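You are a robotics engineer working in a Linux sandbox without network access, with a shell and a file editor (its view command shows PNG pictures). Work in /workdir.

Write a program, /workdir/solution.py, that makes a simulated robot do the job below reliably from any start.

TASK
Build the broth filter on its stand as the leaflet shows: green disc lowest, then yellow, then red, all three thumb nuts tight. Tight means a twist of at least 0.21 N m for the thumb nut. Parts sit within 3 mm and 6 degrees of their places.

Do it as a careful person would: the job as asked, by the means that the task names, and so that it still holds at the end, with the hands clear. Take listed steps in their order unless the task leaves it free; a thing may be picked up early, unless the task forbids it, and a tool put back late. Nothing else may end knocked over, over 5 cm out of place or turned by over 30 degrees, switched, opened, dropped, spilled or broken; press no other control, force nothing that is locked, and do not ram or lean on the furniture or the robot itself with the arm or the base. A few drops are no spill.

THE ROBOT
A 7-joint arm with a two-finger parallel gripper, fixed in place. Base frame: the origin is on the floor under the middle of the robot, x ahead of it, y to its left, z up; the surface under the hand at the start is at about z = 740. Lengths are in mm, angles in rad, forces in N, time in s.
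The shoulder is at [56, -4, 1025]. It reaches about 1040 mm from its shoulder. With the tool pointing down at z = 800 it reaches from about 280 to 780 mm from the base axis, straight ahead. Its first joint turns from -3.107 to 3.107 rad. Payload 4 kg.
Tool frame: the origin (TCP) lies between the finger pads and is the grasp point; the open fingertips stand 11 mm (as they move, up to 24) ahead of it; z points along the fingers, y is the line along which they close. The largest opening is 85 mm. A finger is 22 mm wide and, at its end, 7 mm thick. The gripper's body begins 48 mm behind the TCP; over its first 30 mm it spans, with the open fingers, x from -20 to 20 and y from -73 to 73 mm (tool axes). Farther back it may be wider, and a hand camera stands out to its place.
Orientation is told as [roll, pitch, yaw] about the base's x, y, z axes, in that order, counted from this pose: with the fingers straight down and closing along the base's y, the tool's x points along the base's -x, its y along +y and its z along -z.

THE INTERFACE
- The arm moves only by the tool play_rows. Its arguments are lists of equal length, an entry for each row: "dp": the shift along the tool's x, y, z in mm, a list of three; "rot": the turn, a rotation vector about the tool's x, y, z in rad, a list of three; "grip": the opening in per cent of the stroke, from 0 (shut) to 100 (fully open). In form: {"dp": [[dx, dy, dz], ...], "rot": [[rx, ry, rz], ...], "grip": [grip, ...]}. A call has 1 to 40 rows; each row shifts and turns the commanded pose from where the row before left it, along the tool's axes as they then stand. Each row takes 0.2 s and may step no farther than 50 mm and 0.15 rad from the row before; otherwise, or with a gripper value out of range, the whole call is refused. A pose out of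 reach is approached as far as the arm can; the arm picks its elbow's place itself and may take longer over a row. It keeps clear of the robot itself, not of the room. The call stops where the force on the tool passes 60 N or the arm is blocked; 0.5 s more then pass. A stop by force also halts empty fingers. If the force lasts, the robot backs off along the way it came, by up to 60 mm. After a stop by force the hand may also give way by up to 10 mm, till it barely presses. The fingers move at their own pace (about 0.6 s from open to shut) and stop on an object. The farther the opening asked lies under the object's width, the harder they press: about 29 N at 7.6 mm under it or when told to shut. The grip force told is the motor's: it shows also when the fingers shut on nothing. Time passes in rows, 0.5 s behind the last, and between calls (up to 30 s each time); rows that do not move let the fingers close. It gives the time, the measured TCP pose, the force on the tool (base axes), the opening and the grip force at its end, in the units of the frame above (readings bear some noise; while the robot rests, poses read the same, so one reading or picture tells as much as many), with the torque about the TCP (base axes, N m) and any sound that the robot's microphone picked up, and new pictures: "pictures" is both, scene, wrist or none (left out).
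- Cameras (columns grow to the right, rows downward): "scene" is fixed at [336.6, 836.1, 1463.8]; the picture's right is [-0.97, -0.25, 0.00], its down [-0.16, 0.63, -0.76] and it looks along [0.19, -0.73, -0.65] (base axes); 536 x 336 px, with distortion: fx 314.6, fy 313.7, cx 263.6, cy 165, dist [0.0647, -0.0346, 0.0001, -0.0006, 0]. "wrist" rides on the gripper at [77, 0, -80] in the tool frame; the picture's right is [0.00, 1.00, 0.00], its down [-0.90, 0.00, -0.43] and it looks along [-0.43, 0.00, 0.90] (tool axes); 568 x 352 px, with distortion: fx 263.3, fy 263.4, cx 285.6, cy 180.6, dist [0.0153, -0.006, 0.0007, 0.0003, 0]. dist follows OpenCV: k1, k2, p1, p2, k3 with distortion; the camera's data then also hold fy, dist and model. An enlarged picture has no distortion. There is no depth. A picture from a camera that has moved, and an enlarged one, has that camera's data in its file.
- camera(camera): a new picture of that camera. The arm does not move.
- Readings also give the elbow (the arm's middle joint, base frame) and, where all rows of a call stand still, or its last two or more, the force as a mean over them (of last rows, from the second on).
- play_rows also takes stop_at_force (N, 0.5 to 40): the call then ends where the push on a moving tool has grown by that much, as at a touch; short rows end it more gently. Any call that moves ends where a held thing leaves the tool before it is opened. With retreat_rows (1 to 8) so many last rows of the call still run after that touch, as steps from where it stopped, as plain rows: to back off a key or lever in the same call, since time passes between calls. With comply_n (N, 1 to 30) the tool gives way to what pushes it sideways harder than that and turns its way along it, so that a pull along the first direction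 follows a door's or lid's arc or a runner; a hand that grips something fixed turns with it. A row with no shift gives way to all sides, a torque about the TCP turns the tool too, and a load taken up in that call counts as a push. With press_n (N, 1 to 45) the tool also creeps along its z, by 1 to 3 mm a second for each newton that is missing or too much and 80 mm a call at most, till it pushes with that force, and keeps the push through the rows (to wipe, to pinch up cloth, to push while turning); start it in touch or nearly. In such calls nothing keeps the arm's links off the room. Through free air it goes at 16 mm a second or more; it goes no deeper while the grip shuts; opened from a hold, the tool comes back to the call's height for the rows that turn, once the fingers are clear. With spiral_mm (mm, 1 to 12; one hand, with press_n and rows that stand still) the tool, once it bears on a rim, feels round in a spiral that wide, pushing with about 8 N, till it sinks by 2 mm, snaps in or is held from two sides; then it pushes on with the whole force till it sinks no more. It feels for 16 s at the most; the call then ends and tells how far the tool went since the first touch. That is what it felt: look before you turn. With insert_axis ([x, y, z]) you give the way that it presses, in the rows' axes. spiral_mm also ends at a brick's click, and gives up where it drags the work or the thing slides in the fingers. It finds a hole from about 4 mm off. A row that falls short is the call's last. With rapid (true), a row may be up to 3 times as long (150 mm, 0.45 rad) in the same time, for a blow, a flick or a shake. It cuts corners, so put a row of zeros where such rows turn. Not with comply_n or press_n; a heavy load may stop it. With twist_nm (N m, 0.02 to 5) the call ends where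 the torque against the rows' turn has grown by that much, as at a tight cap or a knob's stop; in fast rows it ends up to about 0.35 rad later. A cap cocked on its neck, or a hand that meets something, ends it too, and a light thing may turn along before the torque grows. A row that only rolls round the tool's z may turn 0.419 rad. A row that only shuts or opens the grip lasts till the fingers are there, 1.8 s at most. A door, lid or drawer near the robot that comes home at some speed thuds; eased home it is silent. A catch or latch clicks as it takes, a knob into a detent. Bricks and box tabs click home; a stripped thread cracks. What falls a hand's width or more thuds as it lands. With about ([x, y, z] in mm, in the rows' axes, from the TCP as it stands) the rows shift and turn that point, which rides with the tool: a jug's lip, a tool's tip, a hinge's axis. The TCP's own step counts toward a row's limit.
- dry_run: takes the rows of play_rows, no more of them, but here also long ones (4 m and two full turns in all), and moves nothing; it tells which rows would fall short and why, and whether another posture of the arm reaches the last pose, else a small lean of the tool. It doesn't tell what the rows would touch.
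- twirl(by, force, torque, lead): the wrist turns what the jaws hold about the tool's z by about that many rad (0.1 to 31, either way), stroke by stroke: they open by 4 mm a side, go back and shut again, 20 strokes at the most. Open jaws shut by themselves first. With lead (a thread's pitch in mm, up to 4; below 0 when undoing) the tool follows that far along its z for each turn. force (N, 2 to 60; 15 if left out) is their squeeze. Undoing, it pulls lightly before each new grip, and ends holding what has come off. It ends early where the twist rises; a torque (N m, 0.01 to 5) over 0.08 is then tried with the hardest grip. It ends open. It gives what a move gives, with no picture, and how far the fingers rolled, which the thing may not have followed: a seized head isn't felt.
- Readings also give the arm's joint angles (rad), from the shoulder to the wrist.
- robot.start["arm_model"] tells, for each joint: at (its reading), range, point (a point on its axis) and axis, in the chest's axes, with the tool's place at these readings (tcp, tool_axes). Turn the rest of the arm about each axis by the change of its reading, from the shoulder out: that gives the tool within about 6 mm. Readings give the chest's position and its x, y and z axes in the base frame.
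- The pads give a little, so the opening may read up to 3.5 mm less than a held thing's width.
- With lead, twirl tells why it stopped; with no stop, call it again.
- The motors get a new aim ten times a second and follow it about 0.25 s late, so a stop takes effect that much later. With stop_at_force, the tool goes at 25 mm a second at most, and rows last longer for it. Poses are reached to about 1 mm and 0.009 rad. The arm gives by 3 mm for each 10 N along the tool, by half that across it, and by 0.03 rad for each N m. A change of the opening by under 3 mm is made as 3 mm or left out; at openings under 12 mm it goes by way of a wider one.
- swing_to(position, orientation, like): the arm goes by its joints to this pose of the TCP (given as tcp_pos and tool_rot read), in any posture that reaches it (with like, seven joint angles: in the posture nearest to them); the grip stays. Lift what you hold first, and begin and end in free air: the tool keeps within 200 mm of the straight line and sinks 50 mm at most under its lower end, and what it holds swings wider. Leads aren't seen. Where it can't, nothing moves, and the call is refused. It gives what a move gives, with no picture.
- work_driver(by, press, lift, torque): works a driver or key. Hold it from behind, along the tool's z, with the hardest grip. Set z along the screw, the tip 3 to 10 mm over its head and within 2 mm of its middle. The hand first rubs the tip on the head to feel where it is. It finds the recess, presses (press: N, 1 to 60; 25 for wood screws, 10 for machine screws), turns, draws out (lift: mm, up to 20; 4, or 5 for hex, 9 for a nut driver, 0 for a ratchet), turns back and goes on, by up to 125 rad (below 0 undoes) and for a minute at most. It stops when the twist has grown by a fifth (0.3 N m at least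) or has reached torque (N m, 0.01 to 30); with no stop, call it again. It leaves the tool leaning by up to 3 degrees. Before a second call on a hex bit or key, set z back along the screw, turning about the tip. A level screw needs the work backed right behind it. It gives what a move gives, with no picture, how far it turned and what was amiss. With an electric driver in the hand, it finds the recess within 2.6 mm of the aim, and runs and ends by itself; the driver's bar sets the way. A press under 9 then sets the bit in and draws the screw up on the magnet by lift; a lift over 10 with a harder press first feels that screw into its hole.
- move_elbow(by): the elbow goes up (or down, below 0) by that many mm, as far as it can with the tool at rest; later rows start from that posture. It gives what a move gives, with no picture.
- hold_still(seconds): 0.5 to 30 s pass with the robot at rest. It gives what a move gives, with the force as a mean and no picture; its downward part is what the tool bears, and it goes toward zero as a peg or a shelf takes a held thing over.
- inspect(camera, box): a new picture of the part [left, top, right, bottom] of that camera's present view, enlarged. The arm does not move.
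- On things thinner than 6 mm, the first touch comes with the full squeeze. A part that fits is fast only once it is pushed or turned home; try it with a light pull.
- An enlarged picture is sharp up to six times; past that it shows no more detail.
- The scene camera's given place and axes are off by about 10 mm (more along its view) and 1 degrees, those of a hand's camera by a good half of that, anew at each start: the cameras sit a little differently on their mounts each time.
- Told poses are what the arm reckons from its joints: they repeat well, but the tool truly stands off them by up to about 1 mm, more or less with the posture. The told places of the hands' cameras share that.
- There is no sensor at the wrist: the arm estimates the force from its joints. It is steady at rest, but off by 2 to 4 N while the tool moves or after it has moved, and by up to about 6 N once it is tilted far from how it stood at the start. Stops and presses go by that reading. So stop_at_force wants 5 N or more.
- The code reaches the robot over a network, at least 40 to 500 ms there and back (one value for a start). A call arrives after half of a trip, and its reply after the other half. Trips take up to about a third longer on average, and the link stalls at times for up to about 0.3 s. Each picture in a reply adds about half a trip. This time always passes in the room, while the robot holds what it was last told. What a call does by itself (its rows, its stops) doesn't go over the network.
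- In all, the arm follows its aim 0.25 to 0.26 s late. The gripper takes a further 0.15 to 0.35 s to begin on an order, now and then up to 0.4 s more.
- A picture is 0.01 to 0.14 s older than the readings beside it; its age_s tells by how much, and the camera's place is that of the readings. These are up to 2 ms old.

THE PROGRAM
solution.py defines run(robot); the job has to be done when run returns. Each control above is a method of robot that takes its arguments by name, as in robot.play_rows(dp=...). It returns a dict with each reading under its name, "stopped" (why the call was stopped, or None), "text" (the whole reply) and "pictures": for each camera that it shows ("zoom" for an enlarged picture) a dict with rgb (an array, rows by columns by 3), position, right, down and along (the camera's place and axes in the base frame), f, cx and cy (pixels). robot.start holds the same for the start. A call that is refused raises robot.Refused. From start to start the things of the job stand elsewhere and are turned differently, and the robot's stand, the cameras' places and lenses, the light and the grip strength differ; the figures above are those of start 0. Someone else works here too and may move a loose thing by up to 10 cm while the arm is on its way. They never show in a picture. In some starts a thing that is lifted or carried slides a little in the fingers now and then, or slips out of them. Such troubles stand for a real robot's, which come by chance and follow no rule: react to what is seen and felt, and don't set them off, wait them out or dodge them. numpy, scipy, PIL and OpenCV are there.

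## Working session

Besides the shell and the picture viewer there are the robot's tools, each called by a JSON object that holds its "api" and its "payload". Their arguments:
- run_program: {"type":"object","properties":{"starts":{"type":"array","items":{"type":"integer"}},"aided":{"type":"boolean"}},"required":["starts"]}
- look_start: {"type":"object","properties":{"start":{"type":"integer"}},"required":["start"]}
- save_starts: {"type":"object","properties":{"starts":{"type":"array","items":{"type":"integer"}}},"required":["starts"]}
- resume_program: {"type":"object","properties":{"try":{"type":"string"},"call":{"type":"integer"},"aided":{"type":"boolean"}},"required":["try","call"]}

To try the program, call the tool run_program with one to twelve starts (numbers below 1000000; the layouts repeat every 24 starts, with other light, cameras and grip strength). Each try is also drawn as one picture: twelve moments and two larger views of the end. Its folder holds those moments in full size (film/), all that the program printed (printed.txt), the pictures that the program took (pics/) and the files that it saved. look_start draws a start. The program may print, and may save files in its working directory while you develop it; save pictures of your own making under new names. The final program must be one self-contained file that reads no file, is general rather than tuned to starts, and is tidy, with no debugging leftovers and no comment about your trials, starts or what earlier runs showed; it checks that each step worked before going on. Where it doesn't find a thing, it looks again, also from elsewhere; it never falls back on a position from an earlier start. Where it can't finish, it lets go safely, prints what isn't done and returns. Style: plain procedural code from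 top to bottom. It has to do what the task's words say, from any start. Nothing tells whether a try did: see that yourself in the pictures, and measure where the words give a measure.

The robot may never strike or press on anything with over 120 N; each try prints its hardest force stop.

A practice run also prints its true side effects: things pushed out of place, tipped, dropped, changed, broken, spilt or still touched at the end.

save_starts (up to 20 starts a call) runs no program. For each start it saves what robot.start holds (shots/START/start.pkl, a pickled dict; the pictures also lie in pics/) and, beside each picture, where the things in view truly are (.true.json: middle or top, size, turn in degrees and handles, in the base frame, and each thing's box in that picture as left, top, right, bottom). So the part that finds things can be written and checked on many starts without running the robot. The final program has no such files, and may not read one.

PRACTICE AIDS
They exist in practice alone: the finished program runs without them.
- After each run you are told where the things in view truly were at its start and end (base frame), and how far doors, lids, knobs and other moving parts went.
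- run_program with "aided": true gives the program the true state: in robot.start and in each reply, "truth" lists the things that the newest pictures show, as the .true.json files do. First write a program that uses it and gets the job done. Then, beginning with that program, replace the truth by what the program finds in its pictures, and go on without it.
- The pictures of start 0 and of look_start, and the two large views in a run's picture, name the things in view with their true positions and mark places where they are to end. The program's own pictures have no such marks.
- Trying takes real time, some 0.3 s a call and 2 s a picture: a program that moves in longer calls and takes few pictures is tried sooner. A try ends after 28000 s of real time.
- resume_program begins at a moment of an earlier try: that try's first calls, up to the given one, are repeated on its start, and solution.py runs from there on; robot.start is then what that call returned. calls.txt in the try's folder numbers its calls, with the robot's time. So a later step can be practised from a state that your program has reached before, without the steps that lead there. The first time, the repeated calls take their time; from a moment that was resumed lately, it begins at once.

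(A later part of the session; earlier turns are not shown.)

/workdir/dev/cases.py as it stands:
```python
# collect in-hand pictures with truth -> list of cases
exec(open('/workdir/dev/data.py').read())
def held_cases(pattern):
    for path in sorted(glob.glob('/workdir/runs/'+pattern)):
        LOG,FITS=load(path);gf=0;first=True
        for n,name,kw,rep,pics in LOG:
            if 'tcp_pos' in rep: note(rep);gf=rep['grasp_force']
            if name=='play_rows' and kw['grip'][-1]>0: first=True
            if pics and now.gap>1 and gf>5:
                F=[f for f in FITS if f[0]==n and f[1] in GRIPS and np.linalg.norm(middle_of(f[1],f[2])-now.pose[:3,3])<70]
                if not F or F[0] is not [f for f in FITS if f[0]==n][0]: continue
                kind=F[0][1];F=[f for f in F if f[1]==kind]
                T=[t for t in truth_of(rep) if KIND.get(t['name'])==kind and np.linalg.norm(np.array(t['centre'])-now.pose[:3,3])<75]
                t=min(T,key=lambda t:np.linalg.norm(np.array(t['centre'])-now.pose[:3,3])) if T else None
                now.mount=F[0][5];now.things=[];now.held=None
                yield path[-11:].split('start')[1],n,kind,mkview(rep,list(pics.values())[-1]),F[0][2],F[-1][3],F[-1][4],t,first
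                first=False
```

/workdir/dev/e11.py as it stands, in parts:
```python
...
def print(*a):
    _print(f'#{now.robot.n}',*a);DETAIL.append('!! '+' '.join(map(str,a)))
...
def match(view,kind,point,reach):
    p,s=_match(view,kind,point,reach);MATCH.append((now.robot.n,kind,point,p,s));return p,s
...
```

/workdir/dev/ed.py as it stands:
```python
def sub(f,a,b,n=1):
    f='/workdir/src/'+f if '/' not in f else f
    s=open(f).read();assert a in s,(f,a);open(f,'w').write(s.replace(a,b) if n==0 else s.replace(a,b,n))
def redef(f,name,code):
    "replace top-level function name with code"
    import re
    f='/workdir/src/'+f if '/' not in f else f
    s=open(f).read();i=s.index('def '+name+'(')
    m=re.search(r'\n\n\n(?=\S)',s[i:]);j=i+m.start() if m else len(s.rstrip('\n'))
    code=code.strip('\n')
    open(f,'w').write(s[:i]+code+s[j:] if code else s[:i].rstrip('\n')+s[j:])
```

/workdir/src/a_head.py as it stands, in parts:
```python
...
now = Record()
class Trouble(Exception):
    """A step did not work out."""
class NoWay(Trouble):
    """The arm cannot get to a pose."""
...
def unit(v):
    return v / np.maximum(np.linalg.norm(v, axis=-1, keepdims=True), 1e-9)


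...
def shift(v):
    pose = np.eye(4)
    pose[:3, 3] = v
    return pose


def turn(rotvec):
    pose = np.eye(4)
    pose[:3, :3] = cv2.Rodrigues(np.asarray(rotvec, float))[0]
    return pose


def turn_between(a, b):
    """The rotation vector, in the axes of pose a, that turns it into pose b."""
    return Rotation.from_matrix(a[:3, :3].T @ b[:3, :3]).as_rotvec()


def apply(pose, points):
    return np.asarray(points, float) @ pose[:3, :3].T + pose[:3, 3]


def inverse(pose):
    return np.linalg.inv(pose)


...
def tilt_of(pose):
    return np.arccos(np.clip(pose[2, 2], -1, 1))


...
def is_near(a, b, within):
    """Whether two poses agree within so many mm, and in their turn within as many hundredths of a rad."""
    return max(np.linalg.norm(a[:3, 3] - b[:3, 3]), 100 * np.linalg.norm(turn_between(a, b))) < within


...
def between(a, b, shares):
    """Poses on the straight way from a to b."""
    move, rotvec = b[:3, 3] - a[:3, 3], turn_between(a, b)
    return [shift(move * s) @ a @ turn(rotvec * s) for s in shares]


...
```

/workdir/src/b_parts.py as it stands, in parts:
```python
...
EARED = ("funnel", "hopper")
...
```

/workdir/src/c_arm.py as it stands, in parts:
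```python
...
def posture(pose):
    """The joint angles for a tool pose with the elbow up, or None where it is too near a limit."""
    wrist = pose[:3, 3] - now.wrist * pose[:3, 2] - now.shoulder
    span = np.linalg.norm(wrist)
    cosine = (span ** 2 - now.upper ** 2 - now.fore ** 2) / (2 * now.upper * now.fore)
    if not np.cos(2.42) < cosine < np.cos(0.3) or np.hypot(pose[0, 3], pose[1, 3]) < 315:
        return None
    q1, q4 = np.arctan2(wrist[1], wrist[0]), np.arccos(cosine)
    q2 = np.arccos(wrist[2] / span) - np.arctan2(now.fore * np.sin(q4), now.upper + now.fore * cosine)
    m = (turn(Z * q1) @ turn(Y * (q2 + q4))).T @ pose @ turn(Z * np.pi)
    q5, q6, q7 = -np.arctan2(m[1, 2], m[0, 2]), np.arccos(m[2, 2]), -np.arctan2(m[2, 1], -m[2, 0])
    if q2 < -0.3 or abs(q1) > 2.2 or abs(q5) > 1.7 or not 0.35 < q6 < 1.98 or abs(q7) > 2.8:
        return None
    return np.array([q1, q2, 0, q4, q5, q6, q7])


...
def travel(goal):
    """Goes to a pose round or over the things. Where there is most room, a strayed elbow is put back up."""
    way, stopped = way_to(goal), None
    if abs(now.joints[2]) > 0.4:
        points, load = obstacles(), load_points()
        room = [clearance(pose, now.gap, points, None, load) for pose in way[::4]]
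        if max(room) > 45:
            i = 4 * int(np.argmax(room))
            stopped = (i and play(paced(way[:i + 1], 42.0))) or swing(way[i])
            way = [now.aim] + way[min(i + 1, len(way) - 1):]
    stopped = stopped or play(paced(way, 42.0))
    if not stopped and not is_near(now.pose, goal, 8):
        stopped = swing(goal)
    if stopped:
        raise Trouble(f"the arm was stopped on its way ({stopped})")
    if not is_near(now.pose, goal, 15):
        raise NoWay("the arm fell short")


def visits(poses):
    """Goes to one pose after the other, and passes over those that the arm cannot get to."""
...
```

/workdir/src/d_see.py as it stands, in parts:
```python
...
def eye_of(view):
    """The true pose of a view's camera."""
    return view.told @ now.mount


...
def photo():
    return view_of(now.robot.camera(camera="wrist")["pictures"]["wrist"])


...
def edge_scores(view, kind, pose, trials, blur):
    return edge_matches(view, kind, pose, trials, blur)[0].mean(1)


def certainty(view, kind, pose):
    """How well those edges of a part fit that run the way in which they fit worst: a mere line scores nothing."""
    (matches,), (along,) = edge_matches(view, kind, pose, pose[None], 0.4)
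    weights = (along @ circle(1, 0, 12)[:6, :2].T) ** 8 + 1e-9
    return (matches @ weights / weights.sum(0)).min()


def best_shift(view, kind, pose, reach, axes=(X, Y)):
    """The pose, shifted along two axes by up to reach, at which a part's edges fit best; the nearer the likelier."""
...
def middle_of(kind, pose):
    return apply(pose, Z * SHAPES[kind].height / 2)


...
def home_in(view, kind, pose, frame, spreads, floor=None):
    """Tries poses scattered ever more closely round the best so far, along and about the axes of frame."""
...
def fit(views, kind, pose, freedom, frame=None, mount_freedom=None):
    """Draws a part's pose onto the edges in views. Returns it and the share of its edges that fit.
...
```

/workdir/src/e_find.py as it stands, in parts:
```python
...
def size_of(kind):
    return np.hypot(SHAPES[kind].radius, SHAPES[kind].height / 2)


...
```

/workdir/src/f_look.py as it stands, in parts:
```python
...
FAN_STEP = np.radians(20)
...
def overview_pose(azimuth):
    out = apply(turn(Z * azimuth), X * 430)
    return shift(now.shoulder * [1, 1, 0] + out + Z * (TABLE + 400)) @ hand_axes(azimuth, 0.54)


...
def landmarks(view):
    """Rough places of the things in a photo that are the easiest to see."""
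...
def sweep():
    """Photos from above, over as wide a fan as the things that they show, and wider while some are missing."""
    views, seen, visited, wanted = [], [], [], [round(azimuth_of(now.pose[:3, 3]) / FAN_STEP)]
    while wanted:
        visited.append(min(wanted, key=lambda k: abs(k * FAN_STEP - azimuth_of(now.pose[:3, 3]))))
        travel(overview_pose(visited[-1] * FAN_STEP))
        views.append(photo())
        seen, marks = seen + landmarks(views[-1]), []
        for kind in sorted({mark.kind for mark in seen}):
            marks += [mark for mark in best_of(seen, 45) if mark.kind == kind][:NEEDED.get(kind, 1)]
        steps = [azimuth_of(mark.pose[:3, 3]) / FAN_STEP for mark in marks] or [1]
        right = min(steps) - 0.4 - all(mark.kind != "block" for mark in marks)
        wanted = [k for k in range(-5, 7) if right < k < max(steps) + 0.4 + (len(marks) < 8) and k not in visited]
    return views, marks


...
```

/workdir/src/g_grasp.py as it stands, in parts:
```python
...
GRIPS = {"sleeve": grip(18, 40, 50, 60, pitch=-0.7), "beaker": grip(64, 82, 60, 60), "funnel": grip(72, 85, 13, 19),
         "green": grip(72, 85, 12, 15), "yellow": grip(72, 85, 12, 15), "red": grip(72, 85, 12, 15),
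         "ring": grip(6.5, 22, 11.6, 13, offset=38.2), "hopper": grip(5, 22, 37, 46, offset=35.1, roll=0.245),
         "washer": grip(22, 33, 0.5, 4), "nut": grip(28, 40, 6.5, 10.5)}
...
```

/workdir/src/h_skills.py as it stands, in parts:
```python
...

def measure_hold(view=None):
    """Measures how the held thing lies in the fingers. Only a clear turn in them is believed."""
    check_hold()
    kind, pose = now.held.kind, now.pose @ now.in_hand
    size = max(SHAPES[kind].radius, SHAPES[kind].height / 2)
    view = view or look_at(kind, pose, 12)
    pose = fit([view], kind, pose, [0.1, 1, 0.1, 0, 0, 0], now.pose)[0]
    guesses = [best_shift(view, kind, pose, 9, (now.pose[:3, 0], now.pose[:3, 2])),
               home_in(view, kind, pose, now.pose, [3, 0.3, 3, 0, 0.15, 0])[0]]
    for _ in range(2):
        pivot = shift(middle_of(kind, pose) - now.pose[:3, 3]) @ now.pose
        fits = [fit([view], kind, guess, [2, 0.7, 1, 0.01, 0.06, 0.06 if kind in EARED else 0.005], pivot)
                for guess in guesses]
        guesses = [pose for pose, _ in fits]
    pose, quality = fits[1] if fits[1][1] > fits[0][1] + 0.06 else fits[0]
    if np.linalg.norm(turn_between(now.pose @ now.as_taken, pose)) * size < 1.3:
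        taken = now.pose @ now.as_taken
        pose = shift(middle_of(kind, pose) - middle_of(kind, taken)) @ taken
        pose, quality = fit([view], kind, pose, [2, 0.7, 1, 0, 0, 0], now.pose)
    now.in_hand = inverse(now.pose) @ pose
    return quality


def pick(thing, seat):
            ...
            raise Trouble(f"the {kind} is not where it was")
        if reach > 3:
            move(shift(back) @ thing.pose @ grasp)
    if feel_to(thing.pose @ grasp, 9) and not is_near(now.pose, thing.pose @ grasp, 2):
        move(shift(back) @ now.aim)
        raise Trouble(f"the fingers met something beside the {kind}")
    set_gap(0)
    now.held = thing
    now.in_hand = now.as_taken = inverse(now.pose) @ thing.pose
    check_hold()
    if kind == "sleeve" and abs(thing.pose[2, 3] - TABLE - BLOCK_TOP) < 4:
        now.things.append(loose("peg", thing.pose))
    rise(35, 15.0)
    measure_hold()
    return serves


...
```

View /tmp/m.png

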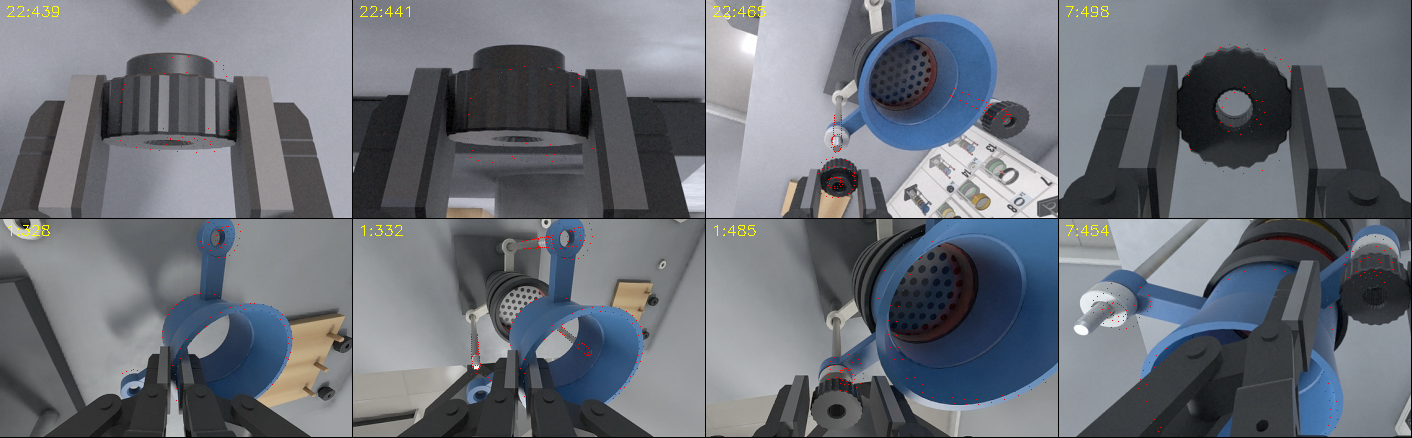

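```bash
cd /workdir
python - <<'EOF'
import sys;sys.path.insert(0,'dev')
from ed import *
sub('f_look.py',"for k in range(-5, 7) if","for k in range(-5, 6) if")
sub('f_look.py',"""        travel(overview_pose(visited[-1] * FAN_STEP))
        views.append(photo())
        seen, marks = seen + landmarks(views[-1]), []
""","""        for _ in visits([overview_pose(visited[-1] * FAN_STEP)]):
            views.append(photo())
            seen += landmarks(views[-1])
        marks = []
""")
sub('c_arm.py',"abs(q1) > 2.2","abs(q1) > 1.9")
redef('h_skills.py','measure_hold','''
def pinch_frame(kind, pose):
    """Where the fingers pinch a held part: y is the line along which they close, z lies nearest to the part's axis."""
    across = now.pose[:3, 1]
    up = unit(pose[:3, 2] - (pose[:3, 2] @ across) * across)
    frame = shift(apply(pose, Z * GRIPS[kind].waist))
    frame[:3, :3] = np.array([np.cross(across, up), across, up]).T
    return frame


def fit_held(view, kind, pose):
    """Draws a held part's pose onto a picture's edges, in the ways that it can slide and turn in the fingers."""
    if kind in EARED:
        trials = np.array([pose @ turn(Z * spin) for spin in np.arange(-0.2, 0.2, 0.008)])
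        pose = trials[edge_scores(view, kind, pose, trials, 0.6).argmax()]
    freedom = [0.5 if kind == "sleeve" else 2, 0.7, 1, 0.01, 0.06, 0.06 if kind in EARED else 0]
    for _ in range(2):
        pose = fit([view], kind, pose, freedom, pinch_frame(kind, pose))[0]
    return edge_scores(view, kind, pose, pose[None], 0.4)[0] + certainty(view, kind, pose) / 2, pose


def slid_far(view, kind, pose):
    """Poses that a held part may have after it has slid or turned by much."""
    frame, guesses = pinch_frame(kind, pose), []
    ticks = np.linspace(-1, 1, 15) * min(22, size_of(kind))
    shifts = np.array([shift(a * frame[:3, 0] + (b - ticks[-1] / 2) * Z) for a in ticks for b in ticks])
    for angle in np.linspace(-1, 1, 15) * min(1.5, 36 / size_of(kind)):
        turned_pose = frame @ turn(Y * angle) @ inverse(frame) @ pose
        scores = edge_scores(view, kind, turned_pose, shifts @ turned_pose, 0.09 * ticks[-1])
        guesses.append((scores.max(), shifts[scores.argmax()] @ turned_pose))
    spreads = [0.1 * ticks[-1], 1.5 if GRIPS[kind].offset else 0.3, 0.1 * ticks[-1], 0.06 * bool(GRIPS[kind].offset), 0.08, 0]
    return [home_in(view, kind, guess, frame, spreads)[0] for _, guess in sorted(guesses, key=lambda one: -one[0])[:5]]


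def measure_hold(view=None):
    """Measures how the held thing lies in the fingers. Only a clear turn in them is believed."""
    check_hold()
    kind, pose, taken = now.held.kind, now.pose @ now.in_hand, now.pose @ now.as_taken
    view = view or look_at(kind, pose, 12)
    pose = fit([view], kind, pose, [0.1, 1, 0.1, 0, 0, 0], now.pose)[0]
    frame, aside = pinch_frame(kind, pose), 0.15 if kind == "sleeve" else 1
    guesses = [pose, best_shift(view, kind, pose, 9, (aside * frame[:3, 0], frame[:3, 2])),
               home_in(view, kind, pose, frame, [3 * aside, 0.3, 3, 0, 0.15, 0])[0]]
    fits = [fit_held(view, kind, guess) for guess in guesses]
    score, pose = max(zip(fits, (0.03, 0.03, 0)), key=lambda one: one[0][0] + one[1])[0]
    if score < 0.62:
        wide = look_at(kind, pose, min(35, 1.5 * size_of(kind)))
        other = max((fit_held(wide, kind, guess) for guess in slid_far(wide, kind, pose)), key=lambda one: one[0])
        view, score, pose = (wide, *other) if other[0] > score + 0.08 else (view, score, pose)
    if score < 0.42:
        raise Trouble(f"it cannot be seen how the {kind} lies in the fingers")
    if np.linalg.norm(turn_between(taken, pose)) * size_of(kind) < 1.3:
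        pose = shift(middle_of(kind, pose) - middle_of(kind, taken)) @ taken
        pose = fit([view], kind, pose, [2 * aside, 0.7, 1, 0, 0, 0], frame)[0]
    now.in_hand = inverse(now.pose) @ pose
    return score
''')
EOF
cat > /tmp/t.py <<'EOF'
exec(open('/workdir/dev/cases.py').read())
import time
now.doubt=1.5
from collections import defaultdict
S=defaultdict(list);out=[]
def check_hold(): pass
for s,n,kind,v,p0,p1,q,t,first in held_cases('035_start*'):
    if len(sys.argv)>1 and kind not in sys.argv[1:]: continue
    look_at=lambda *a:v
    now.held=Record(kind=kind)
    if first: now.as_taken=now.in_hand=inverse(now.pose)@p0
    else: now.in_hand=inverse(now.pose)@p0 if kind!='sleeve' else now.in_hand
    t0=time.time()
    try: sc=measure_hold(v)
    except Trouble: sc=0
    p=now.pose@now.in_hand
    def er(p):
        if t is None: return (np.nan,np.nan)
        d=np.linalg.norm(middle_of(kind,p)-t['centre']);return abs(d-19*(kind in EARED)),abs(np.degrees(tilt_of(p))-t['tilt'])
    S[kind].append((sc,*er(p),*er(p1),time.time()-t0))
    if sc<0.55 or er(p)[0]>2.6 or er(p)[1]>2.5 or not is_near(p,p1,3): print(s,n,kind,'sc %.2f'%sc,'err %.1f %.1f'%er(p),'was %.1f %.1f'%er(p1),'turn',np.degrees(turn_between(p1,p)).round(0),'true tilt',t and t['tilt'])
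for k,L in S.items(): print(k,np.nanmean(L,0).round(2))
EOF
python /tmp/t.py 2>&1 | tail -50
```

```text
15 90 sleeve sc 0.65 err 2.2 0.7 was 1.4 1.1 turn [ 2. -1.  0.] true tilt 1
15 92 sleeve sc 0.68 err 2.3 0.5 was 2.1 0.2 turn [ 2. -1.  0.] true tilt 1
15 110 sleeve sc 0.73 err 2.7 0.9 was 27.4 0.9 turn [ 0.  0. -0.] true tilt 1
17 98 sleeve sc 0.69 err 1.6 4.8 was 1.1 0.1 turn [ 3.  4. -0.] true tilt 0
17 117 sleeve sc 0.74 err 1.2 2.6 was 2.3 4.7 turn [-0. -2. -0.] true tilt 0
17 121 sleeve sc 0.80 err 3.1 4.5 was 3.3 4.9 turn [-0. -0. -0.] true tilt 2
17 123 sleeve sc 0.81 err 3.6 2.8 was 3.6 2.8 turn [-0. -0. -0.] true tilt 4
17 140 sleeve sc 0.78 err 1.9 2.0 was 0.5 0.0 turn [ 2. -1. -0.] true tilt 0
17 142 sleeve sc 0.70 err 2.8 2.3 was 0.9 0.1 turn [ 2. -1. -0.] true tilt 0
22 112 sleeve sc 0.68 err 2.7 0.3 was 2.4 0.3 turn [0. 0. 0.] true tilt 0
22 281 hopper sc 0.82 err 1.2 0.4 was 1.0 1.0 turn [0. 1. 2.] true tilt 1
22 439 nut sc 0.52 err nan nan was nan nan turn [-0.  0.  0.] true tilt None
22 441 nut sc 0.59 err nan nan was nan nan turn [-4.  9. -0.] true tilt None
22 465 nut sc 0.63 err nan nan was nan nan turn [-0. -0. -0.] true tilt None
22 467 nut sc 0.64 err nan nan was nan nan turn [-0. -5.  0.] true tilt None
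4 72 sleeve sc 0.80 err 3.0 0.1 was 1.9 0.1 turn [0. 0. 0.] true tilt 0
4 76 sleeve sc 0.91 err 2.3 2.1 was 1.1 0.2 turn [-1.  1.  0.] true tilt 0
4 94 sleeve sc 0.87 err 4.6 0.2 was 1.4 0.2 turn [0. 0. 0.] true tilt 0
6 247 ring sc 0.53 err 8.0 0.2 was 22.1 25.8 turn [ 18. -19.  -2.] true tilt 26
6 249 ring sc 0.99 err 0.9 0.0 was 23.4 23.7 turn [ 15. -18.  -4.] true tilt 24
6 251 ring sc 0.97 err 1.3 0.1 was 17.8 21.8 turn [ 16. -15.   1.] true tilt 22
6 342 ring sc 1.03 err 1.8 130.5 was 1.8 130.5 turn [-0.  0. -0.] true tilt 155
6 344 ring sc 1.24 err 2.1 177.7 was 2.2 177.7 turn [-0.  0.  0.] true tilt 178
6 356 ring sc 1.06 err 1.3 180.0 was 1.3 180.0 turn [-0.  0.  0.] true tilt 180
6 358 ring sc 1.02 err 1.5 179.8 was 1.5 179.8 turn [-0. -0. -0.] true tilt 180
6 360 ring sc 1.10 err 0.5 179.8 was 0.5 179.8 turn [-0. -0. -0.] true tilt 180
7 64 sleeve sc 0.81 err 1.8 1.8 was 2.2 0.5 turn [ 1. -1.  0.] true tilt 2
7 82 sleeve sc 0.84 err 1.5 2.7 was 2.2 0.0 turn [-2.  2. -0.] true tilt 0
7 85 sleeve sc 0.79 err 1.8 3.5 was 2.3 0.2 turn [-2.  3.  0.] true tilt 0
7 101 sleeve sc 0.97 err 1.9 2.7 was 2.1 3.4 turn [-1. -0.  0.] true tilt 0
7 103 sleeve sc 0.96 err 3.7 4.0 was 5.6 1.0 turn [-3. -1. -0.] true tilt 4
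7 105 sleeve sc 0.89 err 4.1 4.9 was 5.5 6.9 turn [-2. -1.  0.] true tilt 7
7 129 sleeve sc 0.83 err 4.5 5.8 was 5.1 4.0 turn [-2. -1.  0.] true tilt 6
7 131 sleeve sc 0.85 err 3.8 6.0 was 3.6 5.6 turn [ 1. -0.  0.] true tilt 8
7 139 sleeve sc 1.00 err 6.0 6.2 was 6.9 7.7 turn [-2. -1.  0.] true tilt 8
7 165 sleeve sc 1.11 err 1.7 3.7 was 1.0 0.1 turn [3. 1. 0.] true tilt 0
7 167 sleeve sc 0.91 err 2.5 3.5 was 1.4 0.3 turn [3. 1. 0.] true tilt 0
7 337 hopper sc 0.88 err 0.4 0.5 was 0.4 4.2 turn [-4. -3. -0.] true tilt 0
7 496 nut sc 0.95 err nan nan was nan nan turn [-0. -0.  0.] true tilt None
7 498 nut sc 0.98 err nan nan was nan nan turn [0. 0. 0.] true tilt None
sleeve [0.84 2.1  1.66 2.43 1.22 0.23]
beaker [1.   1.33 0.1  1.33 0.1  0.35]
funnel [0.87 0.86 0.22 0.86 0.22 0.56]
ring [ 1.08  1.48 16.13  2.48 17.47  0.37]
green [0.94 1.65 0.13 1.58 0.13 0.35]
yellow [1.03 1.5  0.17 1.57 0.17 0.36]
red [1.03 1.52 0.11 1.52 0.11 0.35]
hopper [0.82 0.64 0.36 0.69 0.59 0.4 ]
washer [0.8  1.87 0.1  1.71 0.1  0.24]
nut [0.86  nan  nan  nan  nan 0.31]
```

```bash
cd /workdir && python dev/pics.py 4 0.62 035_start7:101 :103 :105 :139 && python - <<'EOF'
exec(open('/workdir/dev/cases.py').read())
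for s,n,kind,v,p0,p1,q,t,first in held_cases('035_start7'):
    if kind=='sleeve' and t:
        e=apply(inverse(p1),eye_of(v)[:3,3])
        print(n,'tilt',t['tilt'],'fit tilt',np.degrees(tilt_of(p1)).round(1),'true-fit',(np.array(t['centre'])-middle_of(kind,p1)).round(1),'eye in part',np.hypot(e[0],e[1]).round(),e[2].round(),'tool',(now.pose[:3,0]).round(2),'grasp t',t['centre'],t['yaw'])
EOF
```

```text
61 tilt 0 fit tilt 3.9 true-fit [-0.8 -0.6  1. ] eye in part 140.0 85.0 tool [-0.66 -0.38 -0.64] grasp t [692.0, -18.0, 830.0] -49.0
64 tilt 2 fit tilt 1.5 true-fit [-0.5  1.3  1.6] eye in part 140.0 85.0 tool [-0.65  0.35 -0.68] grasp t [557.0, 339.0, 1077.0] -107.0
82 tilt 0 fit tilt 0.0 true-fit [2.  1.  0.4] eye in part 132.0 95.0 tool [-0.59 -0.49 -0.64] grasp t [733.0, 18.0, 830.0] -49.0
85 tilt 0 fit tilt 0.2 true-fit [ 2.1 -0.7  0.5] eye in part 132.0 95.0 tool [-0.6   0.48 -0.64] grasp t [488.0, 450.0, 1076.0] -127.0
101 tilt 0 fit tilt 3.4 true-fit [1.2 1.6 0.8] eye in part 138.0 86.0 tool [-0.26  0.72 -0.64] grasp t [775.0, 54.0, 829.0] -49.0
103 tilt 4 fit tilt 3.0 true-fit [ 4.5 -2.8  1.9] eye in part 142.0 85.0 tool [ 0.59 -0.46 -0.67] grasp t [424.0, 335.0, 1075.0] 164.0
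105 tilt 7 fit tilt 0.1 true-fit [ 4.6 -2.7  1.2] eye in part 142.0 84.0 tool [ 0.56 -0.43 -0.71] grasp t [430.0, 333.0, 1075.0] 164.0
129 tilt 6 fit tilt 2.0 true-fit [-1.5  4.7  1.4] eye in part 144.0 80.0 tool [-0.38  0.6  -0.7 ] grasp t [421.0, 340.0, 1077.0] -36.0
131 tilt 8 fit tilt 2.4 true-fit [-0.1  3.2  1.7] eye in part 141.0 87.0 tool [-0.36  0.59 -0.72] grasp t [422.0, 342.0, 1077.0] -36.0
139 tilt 8 fit tilt 0.3 true-fit [6.4 2.2 1.5] eye in part 143.0 84.0 tool [ 0.66  0.24 -0.71] grasp t [425.0, 146.0, 811.0] -137.0
165 tilt 0 fit tilt 0.1 true-fit [ 0.2 -0.9 -0.3] eye in part 131.0 94.0 tool [ 0.72  0.27 -0.64] grasp t [419.0, 143.0, 817.0] -137.0
167 tilt 0 fit tilt 0.3 true-fit [ 0.8 -0.1  1.1] eye in part 132.0 95.0 tool [-0.4   0.65 -0.64] grasp t [425.0, 336.0, 1076.0] -36.0
```

View /tmp/m.png

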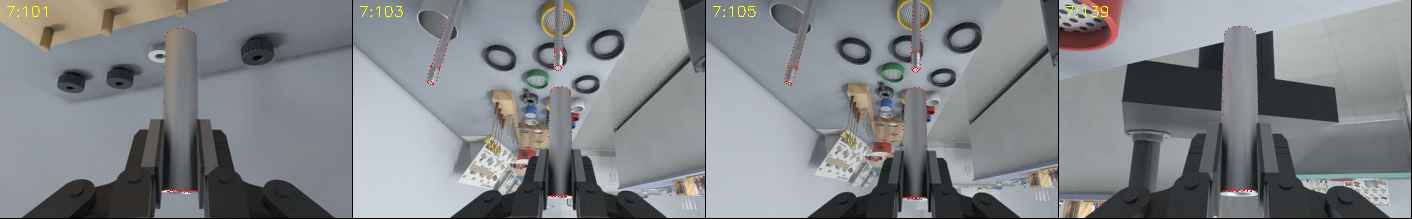

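```bash
cd /workdir
python - <<'EOF'
import sys;sys.path.insert(0,'dev')
from ed import *
redef('h_skills.py','fit_held','''
def fit_held(view, kind, pose, turning=True):
    """Draws a held part's pose onto a picture's edges as it can slide and turn in the fingers. Returns a score, too."""
    if kind in EARED and turning:
        trials = np.array([pose @ turn(Z * spin) for spin in np.arange(-0.2, 0.2, 0.008)])
        pose = trials[edge_scores(view, kind, pose, trials, 0.6).argmax()]
    freedom = np.r_[0.3 if kind == "sleeve" else 2, 0.7, 1, turning * np.array([0.01, 0.06, 0.06 * (kind in EARED)])]
    for _ in range(2):
        pose = fit([view], kind, pose, freedom, pinch_frame(kind, pose))[0]
    return edge_scores(view, kind, pose, pose[None], 0.4)[0] + certainty(view, kind, pose) / 2, pose
''')
redef('h_skills.py','measure_hold','''
def measure_hold(view=None):
    """Measures how the held thing lies in the fingers. Only a clear turn in them is believed."""
    check_hold()
    kind, pose = now.held.kind, now.pose @ now.in_hand
    view = view or look_at(kind, pose, 12)
    pose = fit([view], kind, pose, [0.1, 1, 0.1, 0, 0, 0], now.pose)[0]
    frame, reach, aside = pinch_frame(kind, pose), *((20, 0.02) if kind == "sleeve" else (9, 1))
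    slid = best_shift(view, kind, pose, reach, (aside * frame[:3, 0], frame[:3, 2]))
    score, best = max((fit_held(view, kind, guess, False) for guess in (pose, slid)), key=lambda one: one[0])
    if kind != "sleeve":
        guesses = (best, home_in(view, kind, pose, frame, [3, 0.3, 3, 0, 0.15, 0])[0])
        other = max((fit_held(view, kind, guess) for guess in guesses), key=lambda one: one[0])
        if other[0] > score + 0.04 and np.linalg.norm(turn_between(best, other[1])) * size_of(kind) > 1:
            score, best = other
    for _ in range(2):
        if score < (0.5 if kind == "sleeve" else 0.62):
            view = look_at(kind, best, min(35, 1.5 * size_of(kind)))
            other = max((fit_held(view, kind, guess) for guess in slid_far(view, kind, best)), key=lambda one: one[0])
            score, best = other if other[0] > score + 0.08 else (score, best)
    if score < 0.42:
        raise Trouble(f"it cannot be seen how the {kind} lies in the fingers")
    now.in_hand = inverse(now.pose) @ best
    return score
''')
sub('h_skills.py',"now.in_hand = now.as_taken = inverse","now.in_hand = inverse")
EOF
cat > dev/t_hold.py <<'EOF'
exec(open('/workdir/dev/cases.py').read())
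import time
now.doubt=1.5
from collections import defaultdict
S=defaultdict(list);out=[]
def check_hold(): pass
for s,n,kind,v,p0,p1,q,t,first in held_cases(sys.argv[1]):
    if len(sys.argv)>2 and kind not in sys.argv[2:]: continue
    look_at=lambda *a:v
    now.held=Record(kind=kind)
    if first or kind!='sleeve': now.in_hand=inverse(now.pose)@p0
    t0=time.time()
    try: sc=measure_hold(v)
    except Trouble: sc=0
    p=now.pose@now.in_hand
    def er(p):
        if t is None: return (np.nan,np.nan)
        d=np.linalg.norm(middle_of(kind,p)-t['centre']);return abs(d-19*(kind in EARED)),abs(np.degrees(tilt_of(p))-min(t['tilt'],180-t['tilt']))
    S[kind].append((sc,*er(p),*er(p1),time.time()-t0))
    if sc<0.55 or er(p)[0]>3 or er(p)[1]>2.5: print(s,n,kind,'sc %.2f'%sc,'err %.1f %.1f'%er(p),'was %.1f %.1f'%er(p1),'turn',np.degrees(turn_between(p1,p)).round(0),'true tilt',t and t['tilt'])
for k,L in S.items(): print(k,np.nanmean(L,0).round(2))
EOF
python dev/t_hold.py '035_start*' 2>&1 | grep -v Warn | tail -32
```

```text
  for k,L in S.items(): print(k,np.nanmean(L,0).round(2))
1 406 washer sc 0.76 err 5.9 0.1 was 4.6 0.1 turn [ 0. -0. -0.] true tilt 0
15 69 sleeve sc 0.53 err 3.7 0.9 was 1.9 0.9 turn [-0.  0.  0.] true tilt 1
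15 71 sleeve sc 0.75 err 3.3 0.1 was 0.9 0.1 turn [-0.  0.  0.] true tilt 0
15 87 sleeve sc 0.70 err 4.2 0.9 was 2.2 0.9 turn [ 0.  0. -0.] true tilt 1
15 90 sleeve sc 0.54 err 4.4 0.7 was 1.4 1.1 turn [ 2. -1.  0.] true tilt 1
15 92 sleeve sc 0.63 err 3.5 0.5 was 2.1 0.2 turn [ 2. -1.  0.] true tilt 1
15 110 sleeve sc 0.63 err 17.8 37.0 was 27.4 0.9 turn [36. 13. -0.] true tilt 1
17 123 sleeve sc 0.66 err 3.7 0.3 was 3.6 2.8 turn [-1. -5. -0.] true tilt 4
22 317 washer sc 0.55 err 0.8 0.0 was 0.8 0.0 turn [-0. -0.  0.] true tilt 0
4 72 sleeve sc 0.73 err 3.1 0.1 was 1.9 0.1 turn [-0. -0.  0.] true tilt 0
4 92 sleeve sc 0.68 err 4.0 0.1 was 1.7 0.1 turn [-0.  0.  0.] true tilt 0
4 94 sleeve sc 0.85 err 4.8 0.2 was 1.4 0.2 turn [-0.  0.  0.] true tilt 0
4 397 nut sc 0.43 err nan nan was nan nan turn [32. 27.  0.] true tilt None
6 342 ring sc 0.87 err 3.2 0.5 was 1.8 0.5 turn [-0. -0. -0.] true tilt 155
sleeve [0.76 2.28 1.07 2.43 1.22 0.12]
beaker [0.99 1.32 0.1  1.33 0.1  0.34]
funnel [0.86 0.86 0.22 0.86 0.22 0.55]
ring [1.07 1.4  0.18 2.48 1.52 0.34]
green [0.94 1.65 0.13 1.58 0.13 0.32]
yellow [1.01 1.57 0.17 1.57 0.17 0.32]
red [1.03 1.52 0.11 1.52 0.11 0.33]
hopper [0.82 0.65 0.33 0.69 0.59 0.43]
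washer [0.8  1.76 0.1  1.71 0.1  0.24]
nut [0.84  nan  nan  nan  nan 0.36]
```

```bash
cd /workdir && cat > /tmp/t.py <<'EOF'
exec(open('/workdir/dev/cases.py').read())
now.doubt=1.5
def check_hold(): pass
for s,n,kind,v,p0,p1,q,t,first in list(held_cases('035_start4'))[:0]: pass
for run in ('035_start4','035_start15'):
  for s,n,kind,v,p0,p1,q,t,first in held_cases(run):
    if kind!='sleeve' and n!=397: continue
    look_at=lambda *a:v
    now.held=Record(kind=kind)
    if first or kind!='sleeve': now.in_hand=inverse(now.pose)@p0
    pb=now.pose@now.in_hand
    sc=measure_hold(v);p=now.pose@now.in_hand
    fr=pinch_frame(kind,p)[:3,:3]
    if t: print(s,n,first,'before',((middle_of(kind,pb)-t['centre'])@fr).round(1),'after',((middle_of(kind,p)-t['centre'])@fr).round(1),'old',((middle_of(kind,p1)-t['centre'])@fr).round(1),round(sc,2))
    else: print(n,fit_held(v,kind,p0,False)[0],fit_held(v,kind,p1,False)[0],sc)
EOF
python /tmp/t.py; python dev/pics.py 3 0.7 035_start4:397 :395 15:69
```

```text
4 72 True before [ 3.5  0.7 -0.4] after [3.  0.8 0.5] old [1.7 0.8 0.5] 0.73
4 76 False before [2.9 0.4 0.3] after [ 2.4 -0.7 -0.2] old [ 0.7 -0.7 -0.3] 0.89
4 92 True before [ 3.9  0.1 -0.3] after [3.9 0.9 0.1] old [1.5 0.9 0.1] 0.68
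4 94 False before [ 4.7  0.1 -0.7] after [ 4.7 -0.9 -0.1] old [-0.5 -1.3 -0.1] 0.85
4 110 True before [ 0.3  2.3 -0.1] after [-0.2  2.2 -0.1] old [-1.2  2.1 -0.2] 0.91
4 112 False before [-1.   1.1 -1. ] after [-0.8  1.  -0.6] old [-0.8  1.  -0.6] 0.71
397 0.18919213084333408 0.7738570739311741 0.42788994344104314
15 69 True before [-3.4 -0.9 -0.1] after [-3.4 -1.  -1.1] old [-1.4  0.5 -1.2] 0.53
15 71 False before [-3.6  0.1 -0.7] after [-3.2  0.2 -0.6] old [-0.5  0.2 -0.7] 0.75
15 87 True before [-4.3  0.6  0.2] after [-4.   1.1 -0.7] old [-1.7  1.1 -0.8] 0.7
15 90 False before [-4.3  0.2 -1.1] after [-4.3  0.3 -0.8] old [-0.7  0.6 -1.1] 0.54
15 92 False before [-3.5  0.5 -1.2] after [-3.   1.  -1.4] old [-0.4  1.2 -1.7] 0.63
15 110 True before [-19.6  -0.   18.8] after [-15.    0.2  -9.6] old [-18.9  -0.2  19.8] 0.63
```

View /tmp/m.png

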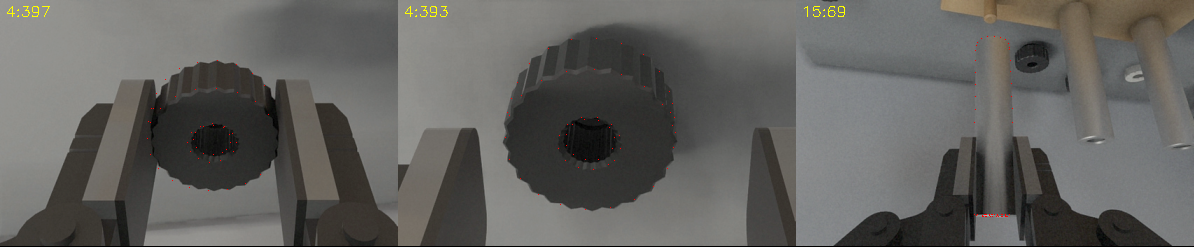

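```bash
cd /workdir && python - <<'EOF'
import sys;sys.path.insert(0,'dev')
from ed import *
sub('h_skills.py','np.r_[0.3 if kind == "sleeve" else 2, 0.7, 1, turning','np.r_[2, 0.7, 1, turning')
sub('h_skills.py','(20, 0.02) if kind','(20, 0.3) if kind')
EOF
cat > /tmp/t.py <<'EOF'
exec(open('/workdir/dev/cases.py').read())
now.doubt=1.5
for s,n,kind,v,p0,p1,q,t,first in held_cases('035_start4'):
    if n!=397: continue
    print((inverse(p0)@p1)[:3,3].round(1),turn_between(p0,p1).round(2),(inverse(now.pose)@p1)[:3,3].round(1),(inverse(now.pose)@p0)[:3,3].round(1))
EOF
python /tmp/t.py; grep -v '^!!' runs/035_start4/detail.txt | sed -n '/#389 /,/#398 /p' | cut -c1-130; python dev/t_hold.py '035_start*' sleeve 2>&1 | grep -v Warn | tail
```

```text
[2.4 2.9 1.4] [ 0. -0.  0.] [-0.1  0.9 28.9] [-0.8 -2.7 30.3]
   #389 t821.5 play_rows n1  p[425.7, 210.3, 1052.2] F[-0.6, 1.4, -1.0] g34.8 q3=0.168 
== 17 call 389 t 821.5
   #390 t830.4 play_rows n37  p[738.3, -60.4, 819.5] F[0.0, 0.5, 0.4] g39.9 q3=-0.38 
   fit#391 nut q0.46 e0.55 at [736.9, -63.1, 740.0] moved [-0.2, -0.0, 0.0] turn [0.0, 0.0, 0.0]
   #392 t832.0 play_rows n3  p[738.4, -60.8, 788.1] F[0.5, 0.7, 0.7] g39.9 q3=-0.374 
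   fit#393 nut q0.46 e0.58 at [736.8, -63.0, 740.0] moved [-0.1, 0.1, 0.0] turn [0.0, 0.0, 0.0]
   #394 t833.9 play_rows n5 {'stop_at_force': 9} p[738.2, -61.1, 769.9] F[-0.9, 0.5, 0.7] g39.9 q3=-0.37 
   #395 t835.2 play_rows n1  p[738.4, -60.8, 770.3] F[-0.6, 0.6, 0.8] g27.6 q3=-0.37 mean force: [-0.69, 0.53, 0.82]
   #396 t836.7 play_rows n4  p[738.4, -61.2, 805.7] F[-0.3, 0.8, -1.1] g27.6 q3=-0.377 
   fit#397 nut q0.20 e0.14 at [736.8, -63.4, 775.4] moved [0.0, 0.0, 0.0] turn [0.0, -0.0, 0.0]
   fit#397 nut q0.19 e0.21 at [739.2, -66.4, 780.6] moved [-0.1, 0.1, 0.1] turn [-0.0, -0.0, -0.0]
   fit#397 nut q0.26 e0.32 at [737.8, -60.8, 776.9] moved [0.4, 0.3, -0.1] turn [-0.6, -0.5, -0.0]
   fit#397 nut q0.19 e0.20 at [739.1, -66.3, 780.6] moved [-0.1, 0.0, 0.0] turn [-0.2, -0.2, -0.0]
   fit#397 nut q0.30 e0.42 at [738.4, -60.4, 776.9] moved [0.6, 0.3, -0.0] turn [-0.4, -0.3, -0.0]
   fit#397 nut q0.35 e0.50 at [739.2, -60.6, 776.8] moved [0.5, 0.2, -0.1] turn [0.0, -0.0, 0.0]
   #398 t841.9 play_rows n19  p[405.0, 339.2, 1062.0] F[0.8, 1.5, -0.4] g27.6 q3=-0.433 
11 112 sleeve sc 0.54 err 2.5 0.0 was 2.9 4.4 turn [-4. -2.  0.] true tilt 5
15 69 sleeve sc 0.53 err 2.1 0.9 was 1.9 0.9 turn [-0.  0.  0.] true tilt 1
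15 110 sleeve sc 0.56 err 11.4 12.9 was 27.4 0.9 turn [13.  5.  0.] true tilt 1
17 121 sleeve sc 0.65 err 3.0 0.0 was 3.3 4.9 turn [-1. -5. -0.] true tilt 2
22 112 sleeve sc 0.75 err 9.5 0.3 was 2.4 0.3 turn [-0.  0.  0.] true tilt 0
7 105 sleeve sc 0.61 err 3.4 2.1 was 5.5 6.9 turn [-5. -2.  0.] true tilt 7
sleeve [0.77 1.98 0.64 2.43 1.22 0.12]
```

```bash
cd /workdir && python - <<'EOF'
import sys;sys.path.insert(0,'dev')
from ed import *
redef('h_skills.py','fit_held','''
def fit_held(view, kind, pose, turning, handicap):
    """Draws a held part's pose onto a picture's edges as it can slide, or also turn, in the fingers, with a score."""
    if kind in EARED and turning:
        trials = np.array([pose @ turn(Z * spin) for spin in np.arange(-0.2, 0.2, 0.008)])
        pose = trials[edge_scores(view, kind, pose, trials, 0.6).argmax()]
    freedom = np.r_[2, 0.7, 1, turning * np.array([0.01, 0.06, 0.06 * (kind in EARED)])]
    for _ in range(2):
        pose = fit([view], kind, pose, freedom, pinch_frame(kind, pose))[0]
    score = edge_scores(view, kind, pose, pose[None], 0.4)[0] + certainty(view, kind, pose) / 2
    return Record(pose=pose, score=score - handicap)
''')
sub('h_skills.py','def slid_far(view, kind, pose):\n    """Poses that a held part may have after it has slid or turned by much."""','def turned_far(view, kind, pose):\n    """Poses that a held part may have after it has turned in the fingers by much."""')
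redef('h_skills.py','measure_hold','''
def measure_hold(view=None):
    """Measures how the held thing lies in the fingers. A slide or a turn in them is believed only where it is clear."""
    check_hold()
    kind, pose = now.held.kind, now.pose @ now.in_hand
    view = view or look_at(kind, pose, 12)
    pose = fit([view], kind, pose, [0.1, 1, 0.1, 0, 0, 0], now.pose)[0]
    frame = pinch_frame(kind, pose)
    slid = best_shift(view, kind, pose, 9, (frame[:3, 0] * (0.4 if kind == "sleeve" else 1), frame[:3, 2]))
    fits = [fit_held(view, kind, pose, False, 0), fit_held(view, kind, slid, False, 0.03)]
    if kind != "sleeve":
        guesses = (pose, slid, home_in(view, kind, pose, frame, [3, 0.3, 3, 0, 0.15, 0])[0])
        fits += [fit_held(view, kind, guess, True, 0.03 if kind in EARED else 0.07) for guess in guesses]
    best = max(fits, key=lambda one: one.score)
    for _ in range(2):
        if best.score < (0.5 if kind == "sleeve" else 0.6):
            view = look_at(kind, best.pose, min(35, 1.5 * size_of(kind)))
            reach = min(20, size_of(kind) / 2)
            slid = best_shift(view, kind, shift(-Z * reach) @ pose, reach, (frame[:3, 0] * 0.2, Z))
            fits += [fit_held(view, kind, slid, False, 0.06)]
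            fits += [fit_held(view, kind, guess, True, 0.12) for guess in turned_far(view, kind, best.pose)]
            best = max(fits, key=lambda one: one.score)
    if best.score < 0.4:
        raise Trouble(f"it cannot be seen how the {kind} lies in the fingers")
    now.in_hand = inverse(now.pose) @ best.pose
    return best.score
''')
sub('h_skills.py',"""    now.in_hand = inverse(now.pose) @ thing.pose
""","""    now.in_hand = inverse(now.pose) @ thing.pose
    now.in_hand[1, 3] = inverse(grasp)[1, 3]
""")
sub('c_arm.py',"""        raise NoWay("the arm fell short")
""","""        raise NoWay("the arm fell short")
    lag = np.linalg.norm(now.pose[:3, 3] - now.aim[:3, 3])
    now.aim = between(now.pose, now.aim, [0.7 / max(0.7, lag)])[0]
""")
EOF
python dev/t_hold.py '035_start*' 2>&1 | grep -v Warn | tail -22
```

```text
  for k,L in S.items(): print(k,np.nanmean(L,0).round(2))
1 406 washer sc 0.73 err 5.9 0.1 was 4.6 0.1 turn [ 0. -0. -0.] true tilt 0
11 112 sleeve sc 0.53 err 1.4 0.0 was 2.9 4.4 turn [-4. -2.  0.] true tilt 5
15 69 sleeve sc 0.52 err 2.9 0.9 was 1.9 0.9 turn [-0.  0.  0.] true tilt 1
17 121 sleeve sc 0.63 err 3.7 0.0 was 3.3 4.9 turn [-1. -5. -0.] true tilt 2
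17 123 sleeve sc 0.68 err 4.5 0.3 was 3.6 2.8 turn [-1. -5. -0.] true tilt 4
22 317 washer sc 0.55 err 0.8 0.0 was 0.8 0.0 turn [-0. -0.  0.] true tilt 0
22 439 nut sc 0.49 err nan nan was nan nan turn [-5. 10. -0.] true tilt None
22 441 nut sc 0.54 err nan nan was nan nan turn [-5.  9. -0.] true tilt None
22 467 nut sc 0.52 err nan nan was nan nan turn [-0. -5.  0.] true tilt None
7 103 sleeve sc 0.55 err 3.2 2.1 was 5.6 1.0 turn [-5. -2. -0.] true tilt 4
7 105 sleeve sc 0.58 err 3.4 2.1 was 5.5 6.9 turn [-5. -2.  0.] true tilt 7
sleeve [0.77 1.72 0.42 2.43 1.22 0.11]
beaker [0.98 1.33 0.1  1.33 0.1  0.36]
funnel [0.86 0.87 0.23 0.86 0.22 0.62]
ring [1.07 1.34 0.19 2.48 1.52 0.38]
green [0.93 1.61 0.13 1.58 0.13 0.35]
yellow [1.   1.53 0.25 1.57 0.17 0.35]
red [1.02 1.52 0.11 1.52 0.11 0.35]
hopper [0.81 0.64 0.35 0.69 0.59 0.46]
washer [0.79 1.75 0.1  1.71 0.1  0.25]
nut [0.83  nan  nan  nan  nan 0.35]
```

```bash
cd /workdir
cat > dev/seatstat.py <<'EOF'
import glob,re,sys,numpy as np
from collections import defaultdict
S=defaultdict(list)
for p in sorted(glob.glob('/workdir/runs/'+sys.argv[1])):
    L=open(p+'/detail.txt').read().split('\n');s=p.split('start')[1];step=-1
    for i,l in enumerate(L):
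        if l.startswith('=='): step=int(l.split()[1])
        m=re.match(r'   fit#(\d+) (\w+) q([\d.]+) e([\d.]+) at \[(.*?)\]',l)
        if not m or step<0: continue
        nxt=L[i+1] if i+1<len(L) else ''
        n,k,q,e=int(m[1]),m[2],float(m[3]),float(m[4])
        if nxt.startswith('==') and step<16: S['sits '+k].append((e,q,s,n))
        elif 'fit#' not in nxt and f'fit#{n} ' in L[i-1] and L[i-1].split()[1]!=k: S[('nut ' if step>15 and k!='rods' else 'seat ')+k].append((e,q,s,n))
        elif 'fit#' not in nxt and 'fit#' not in L[i-1] and 'play' in nxt and float(m[5].split(',')[2])<760: S['sight '+k].append((e,q,s,n))
for k in sorted(S):
    L=sorted(S[k]);print(k,len(L),'med e%.2f q%.2f'%tuple(np.median([l[:2] for l in L],0)),' '.join(f'{l[2]}:{l[3]}={l[0]:.2f}/{l[1]:.2f}' for l in L[:4]))
EOF
python dev/seatstat.py '035_start*'
```

```text
seat funnel 6 med e0.50 q0.47 11:166=0.49/0.39 1:201=0.49/0.47 6:206=0.49/0.48 22:165=0.51/0.46
seat green 8 med e0.61 q0.45 6:247=0.27/0.22 6:249=0.30/0.20 6:251=0.34/0.30 7:256=0.60/0.51
seat red 7 med e0.66 q0.51 6:360=0.54/0.39 6:358=0.60/0.44 11:264=0.64/0.51 7:323=0.66/0.50
seat ring 22 med e0.53 q0.54 1:281=0.29/0.28 6:278=0.38/0.28 6:312=0.43/0.36 22:219=0.46/0.51
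seat rods 82 med e0.52 q0.64 22:92=0.40/0.63 7:390=0.41/0.49 7:129=0.41/0.57 22:467=0.41/0.61
seat stand 6 med e0.69 q0.69 22:132=0.65/0.70 4:132=0.66/0.63 11:132=0.67/0.74 1:168=0.70/0.68
seat yellow 6 med e0.65 q0.51 6:296=0.52/0.35 4:238=0.62/0.47 7:291=0.63/0.54 22:235=0.66/0.54
sight beaker 12 med e0.65 q0.51 22:122=0.61/0.51 4:126=0.63/0.43 4:124=0.63/0.44 22:124=0.63/0.51
sight funnel 14 med e0.66 q0.54 22:142=0.62/0.48 4:142=0.63/0.49 11:143=0.64/0.47 6:166=0.64/0.47
sight green 12 med e0.64 q0.58 22:173=0.59/0.55 6:214=0.60/0.62 11:174=0.61/0.61 4:180=0.62/0.58
sight hopper 18 med e0.59 q0.48 6:521=0.56/0.41 6:370=0.56/0.44 7:333=0.56/0.46 6:421=0.57/0.42
sight nut 32 med e0.59 q0.46 22:457=0.48/0.33 22:459=0.48/0.36 22:433=0.54/0.44 22:435=0.54/0.47
sight red 13 med e0.73 q0.64 7:299=0.71/0.65 7:301=0.72/0.57 1:273=0.72/0.64 22:243=0.72/0.67
sight ring 55 med e0.67 q0.60 6:320=0.17/0.19 6:336=0.55/0.56 6:338=0.58/0.47 22:189=0.63/0.56
sight sleeve 60 med e0.53 q0.53 15:717=0.22/0.22 15:403=0.24/0.26 15:550=0.25/0.21 15:197=0.27/0.22
sight washer 28 med e0.76 q0.71 22:313=0.66/0.70 1:366=0.71/0.81 4:341=0.72/0.54 22:296=0.72/0.59
sight yellow 13 med e0.74 q0.59 22:209=0.72/0.65 22:211=0.73/0.57 11:206=0.73/0.67 4:214=0.73/0.68
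sits beaker 6 med e0.72 q0.54 22:138=0.69/0.53 4:138=0.70/0.48 7:193=0.71/0.48 11:139=0.74/0.54
sits funnel 6 med e0.54 q0.52 6:194=0.51/0.54 1:191=0.53/0.49 7:212=0.53/0.53 11:156=0.54/0.43
sits green 6 med e0.68 q0.58 6:228=0.65/0.59 4:196=0.66/0.50 22:187=0.67/0.57 11:188=0.68/0.52
sits hopper 5 med e0.55 q0.43 11:289=0.51/0.34 1:362=0.53/0.45 4:301=0.55/0.36 22:292=0.55/0.47
sits red 6 med e0.76 q0.52 6:318=0.47/0.36 22:257=0.73/0.49 7:313=0.76/0.55 4:260=0.76/0.57
sits ring 24 med e0.72 q0.69 6:267=0.45/0.39 6:302=0.53/0.46 6:366=0.58/0.35 7:263=0.68/0.75
sits sleeve 22 med e0.44 q0.60 22:100=0.38/0.54 15:79=0.39/0.58 17:150=0.40/0.55 4:120=0.41/0.60
sits washer 13 med e0.53 q0.69 1:416=0.40/0.67 22:326=0.49/0.66 1:396=0.49/0.69 4:354=0.51/0.70
sits yellow 6 med e0.73 q0.51 6:284=0.51/0.31 22:225=0.72/0.50 4:228=0.72/0.52 11:221=0.75/0.49
```

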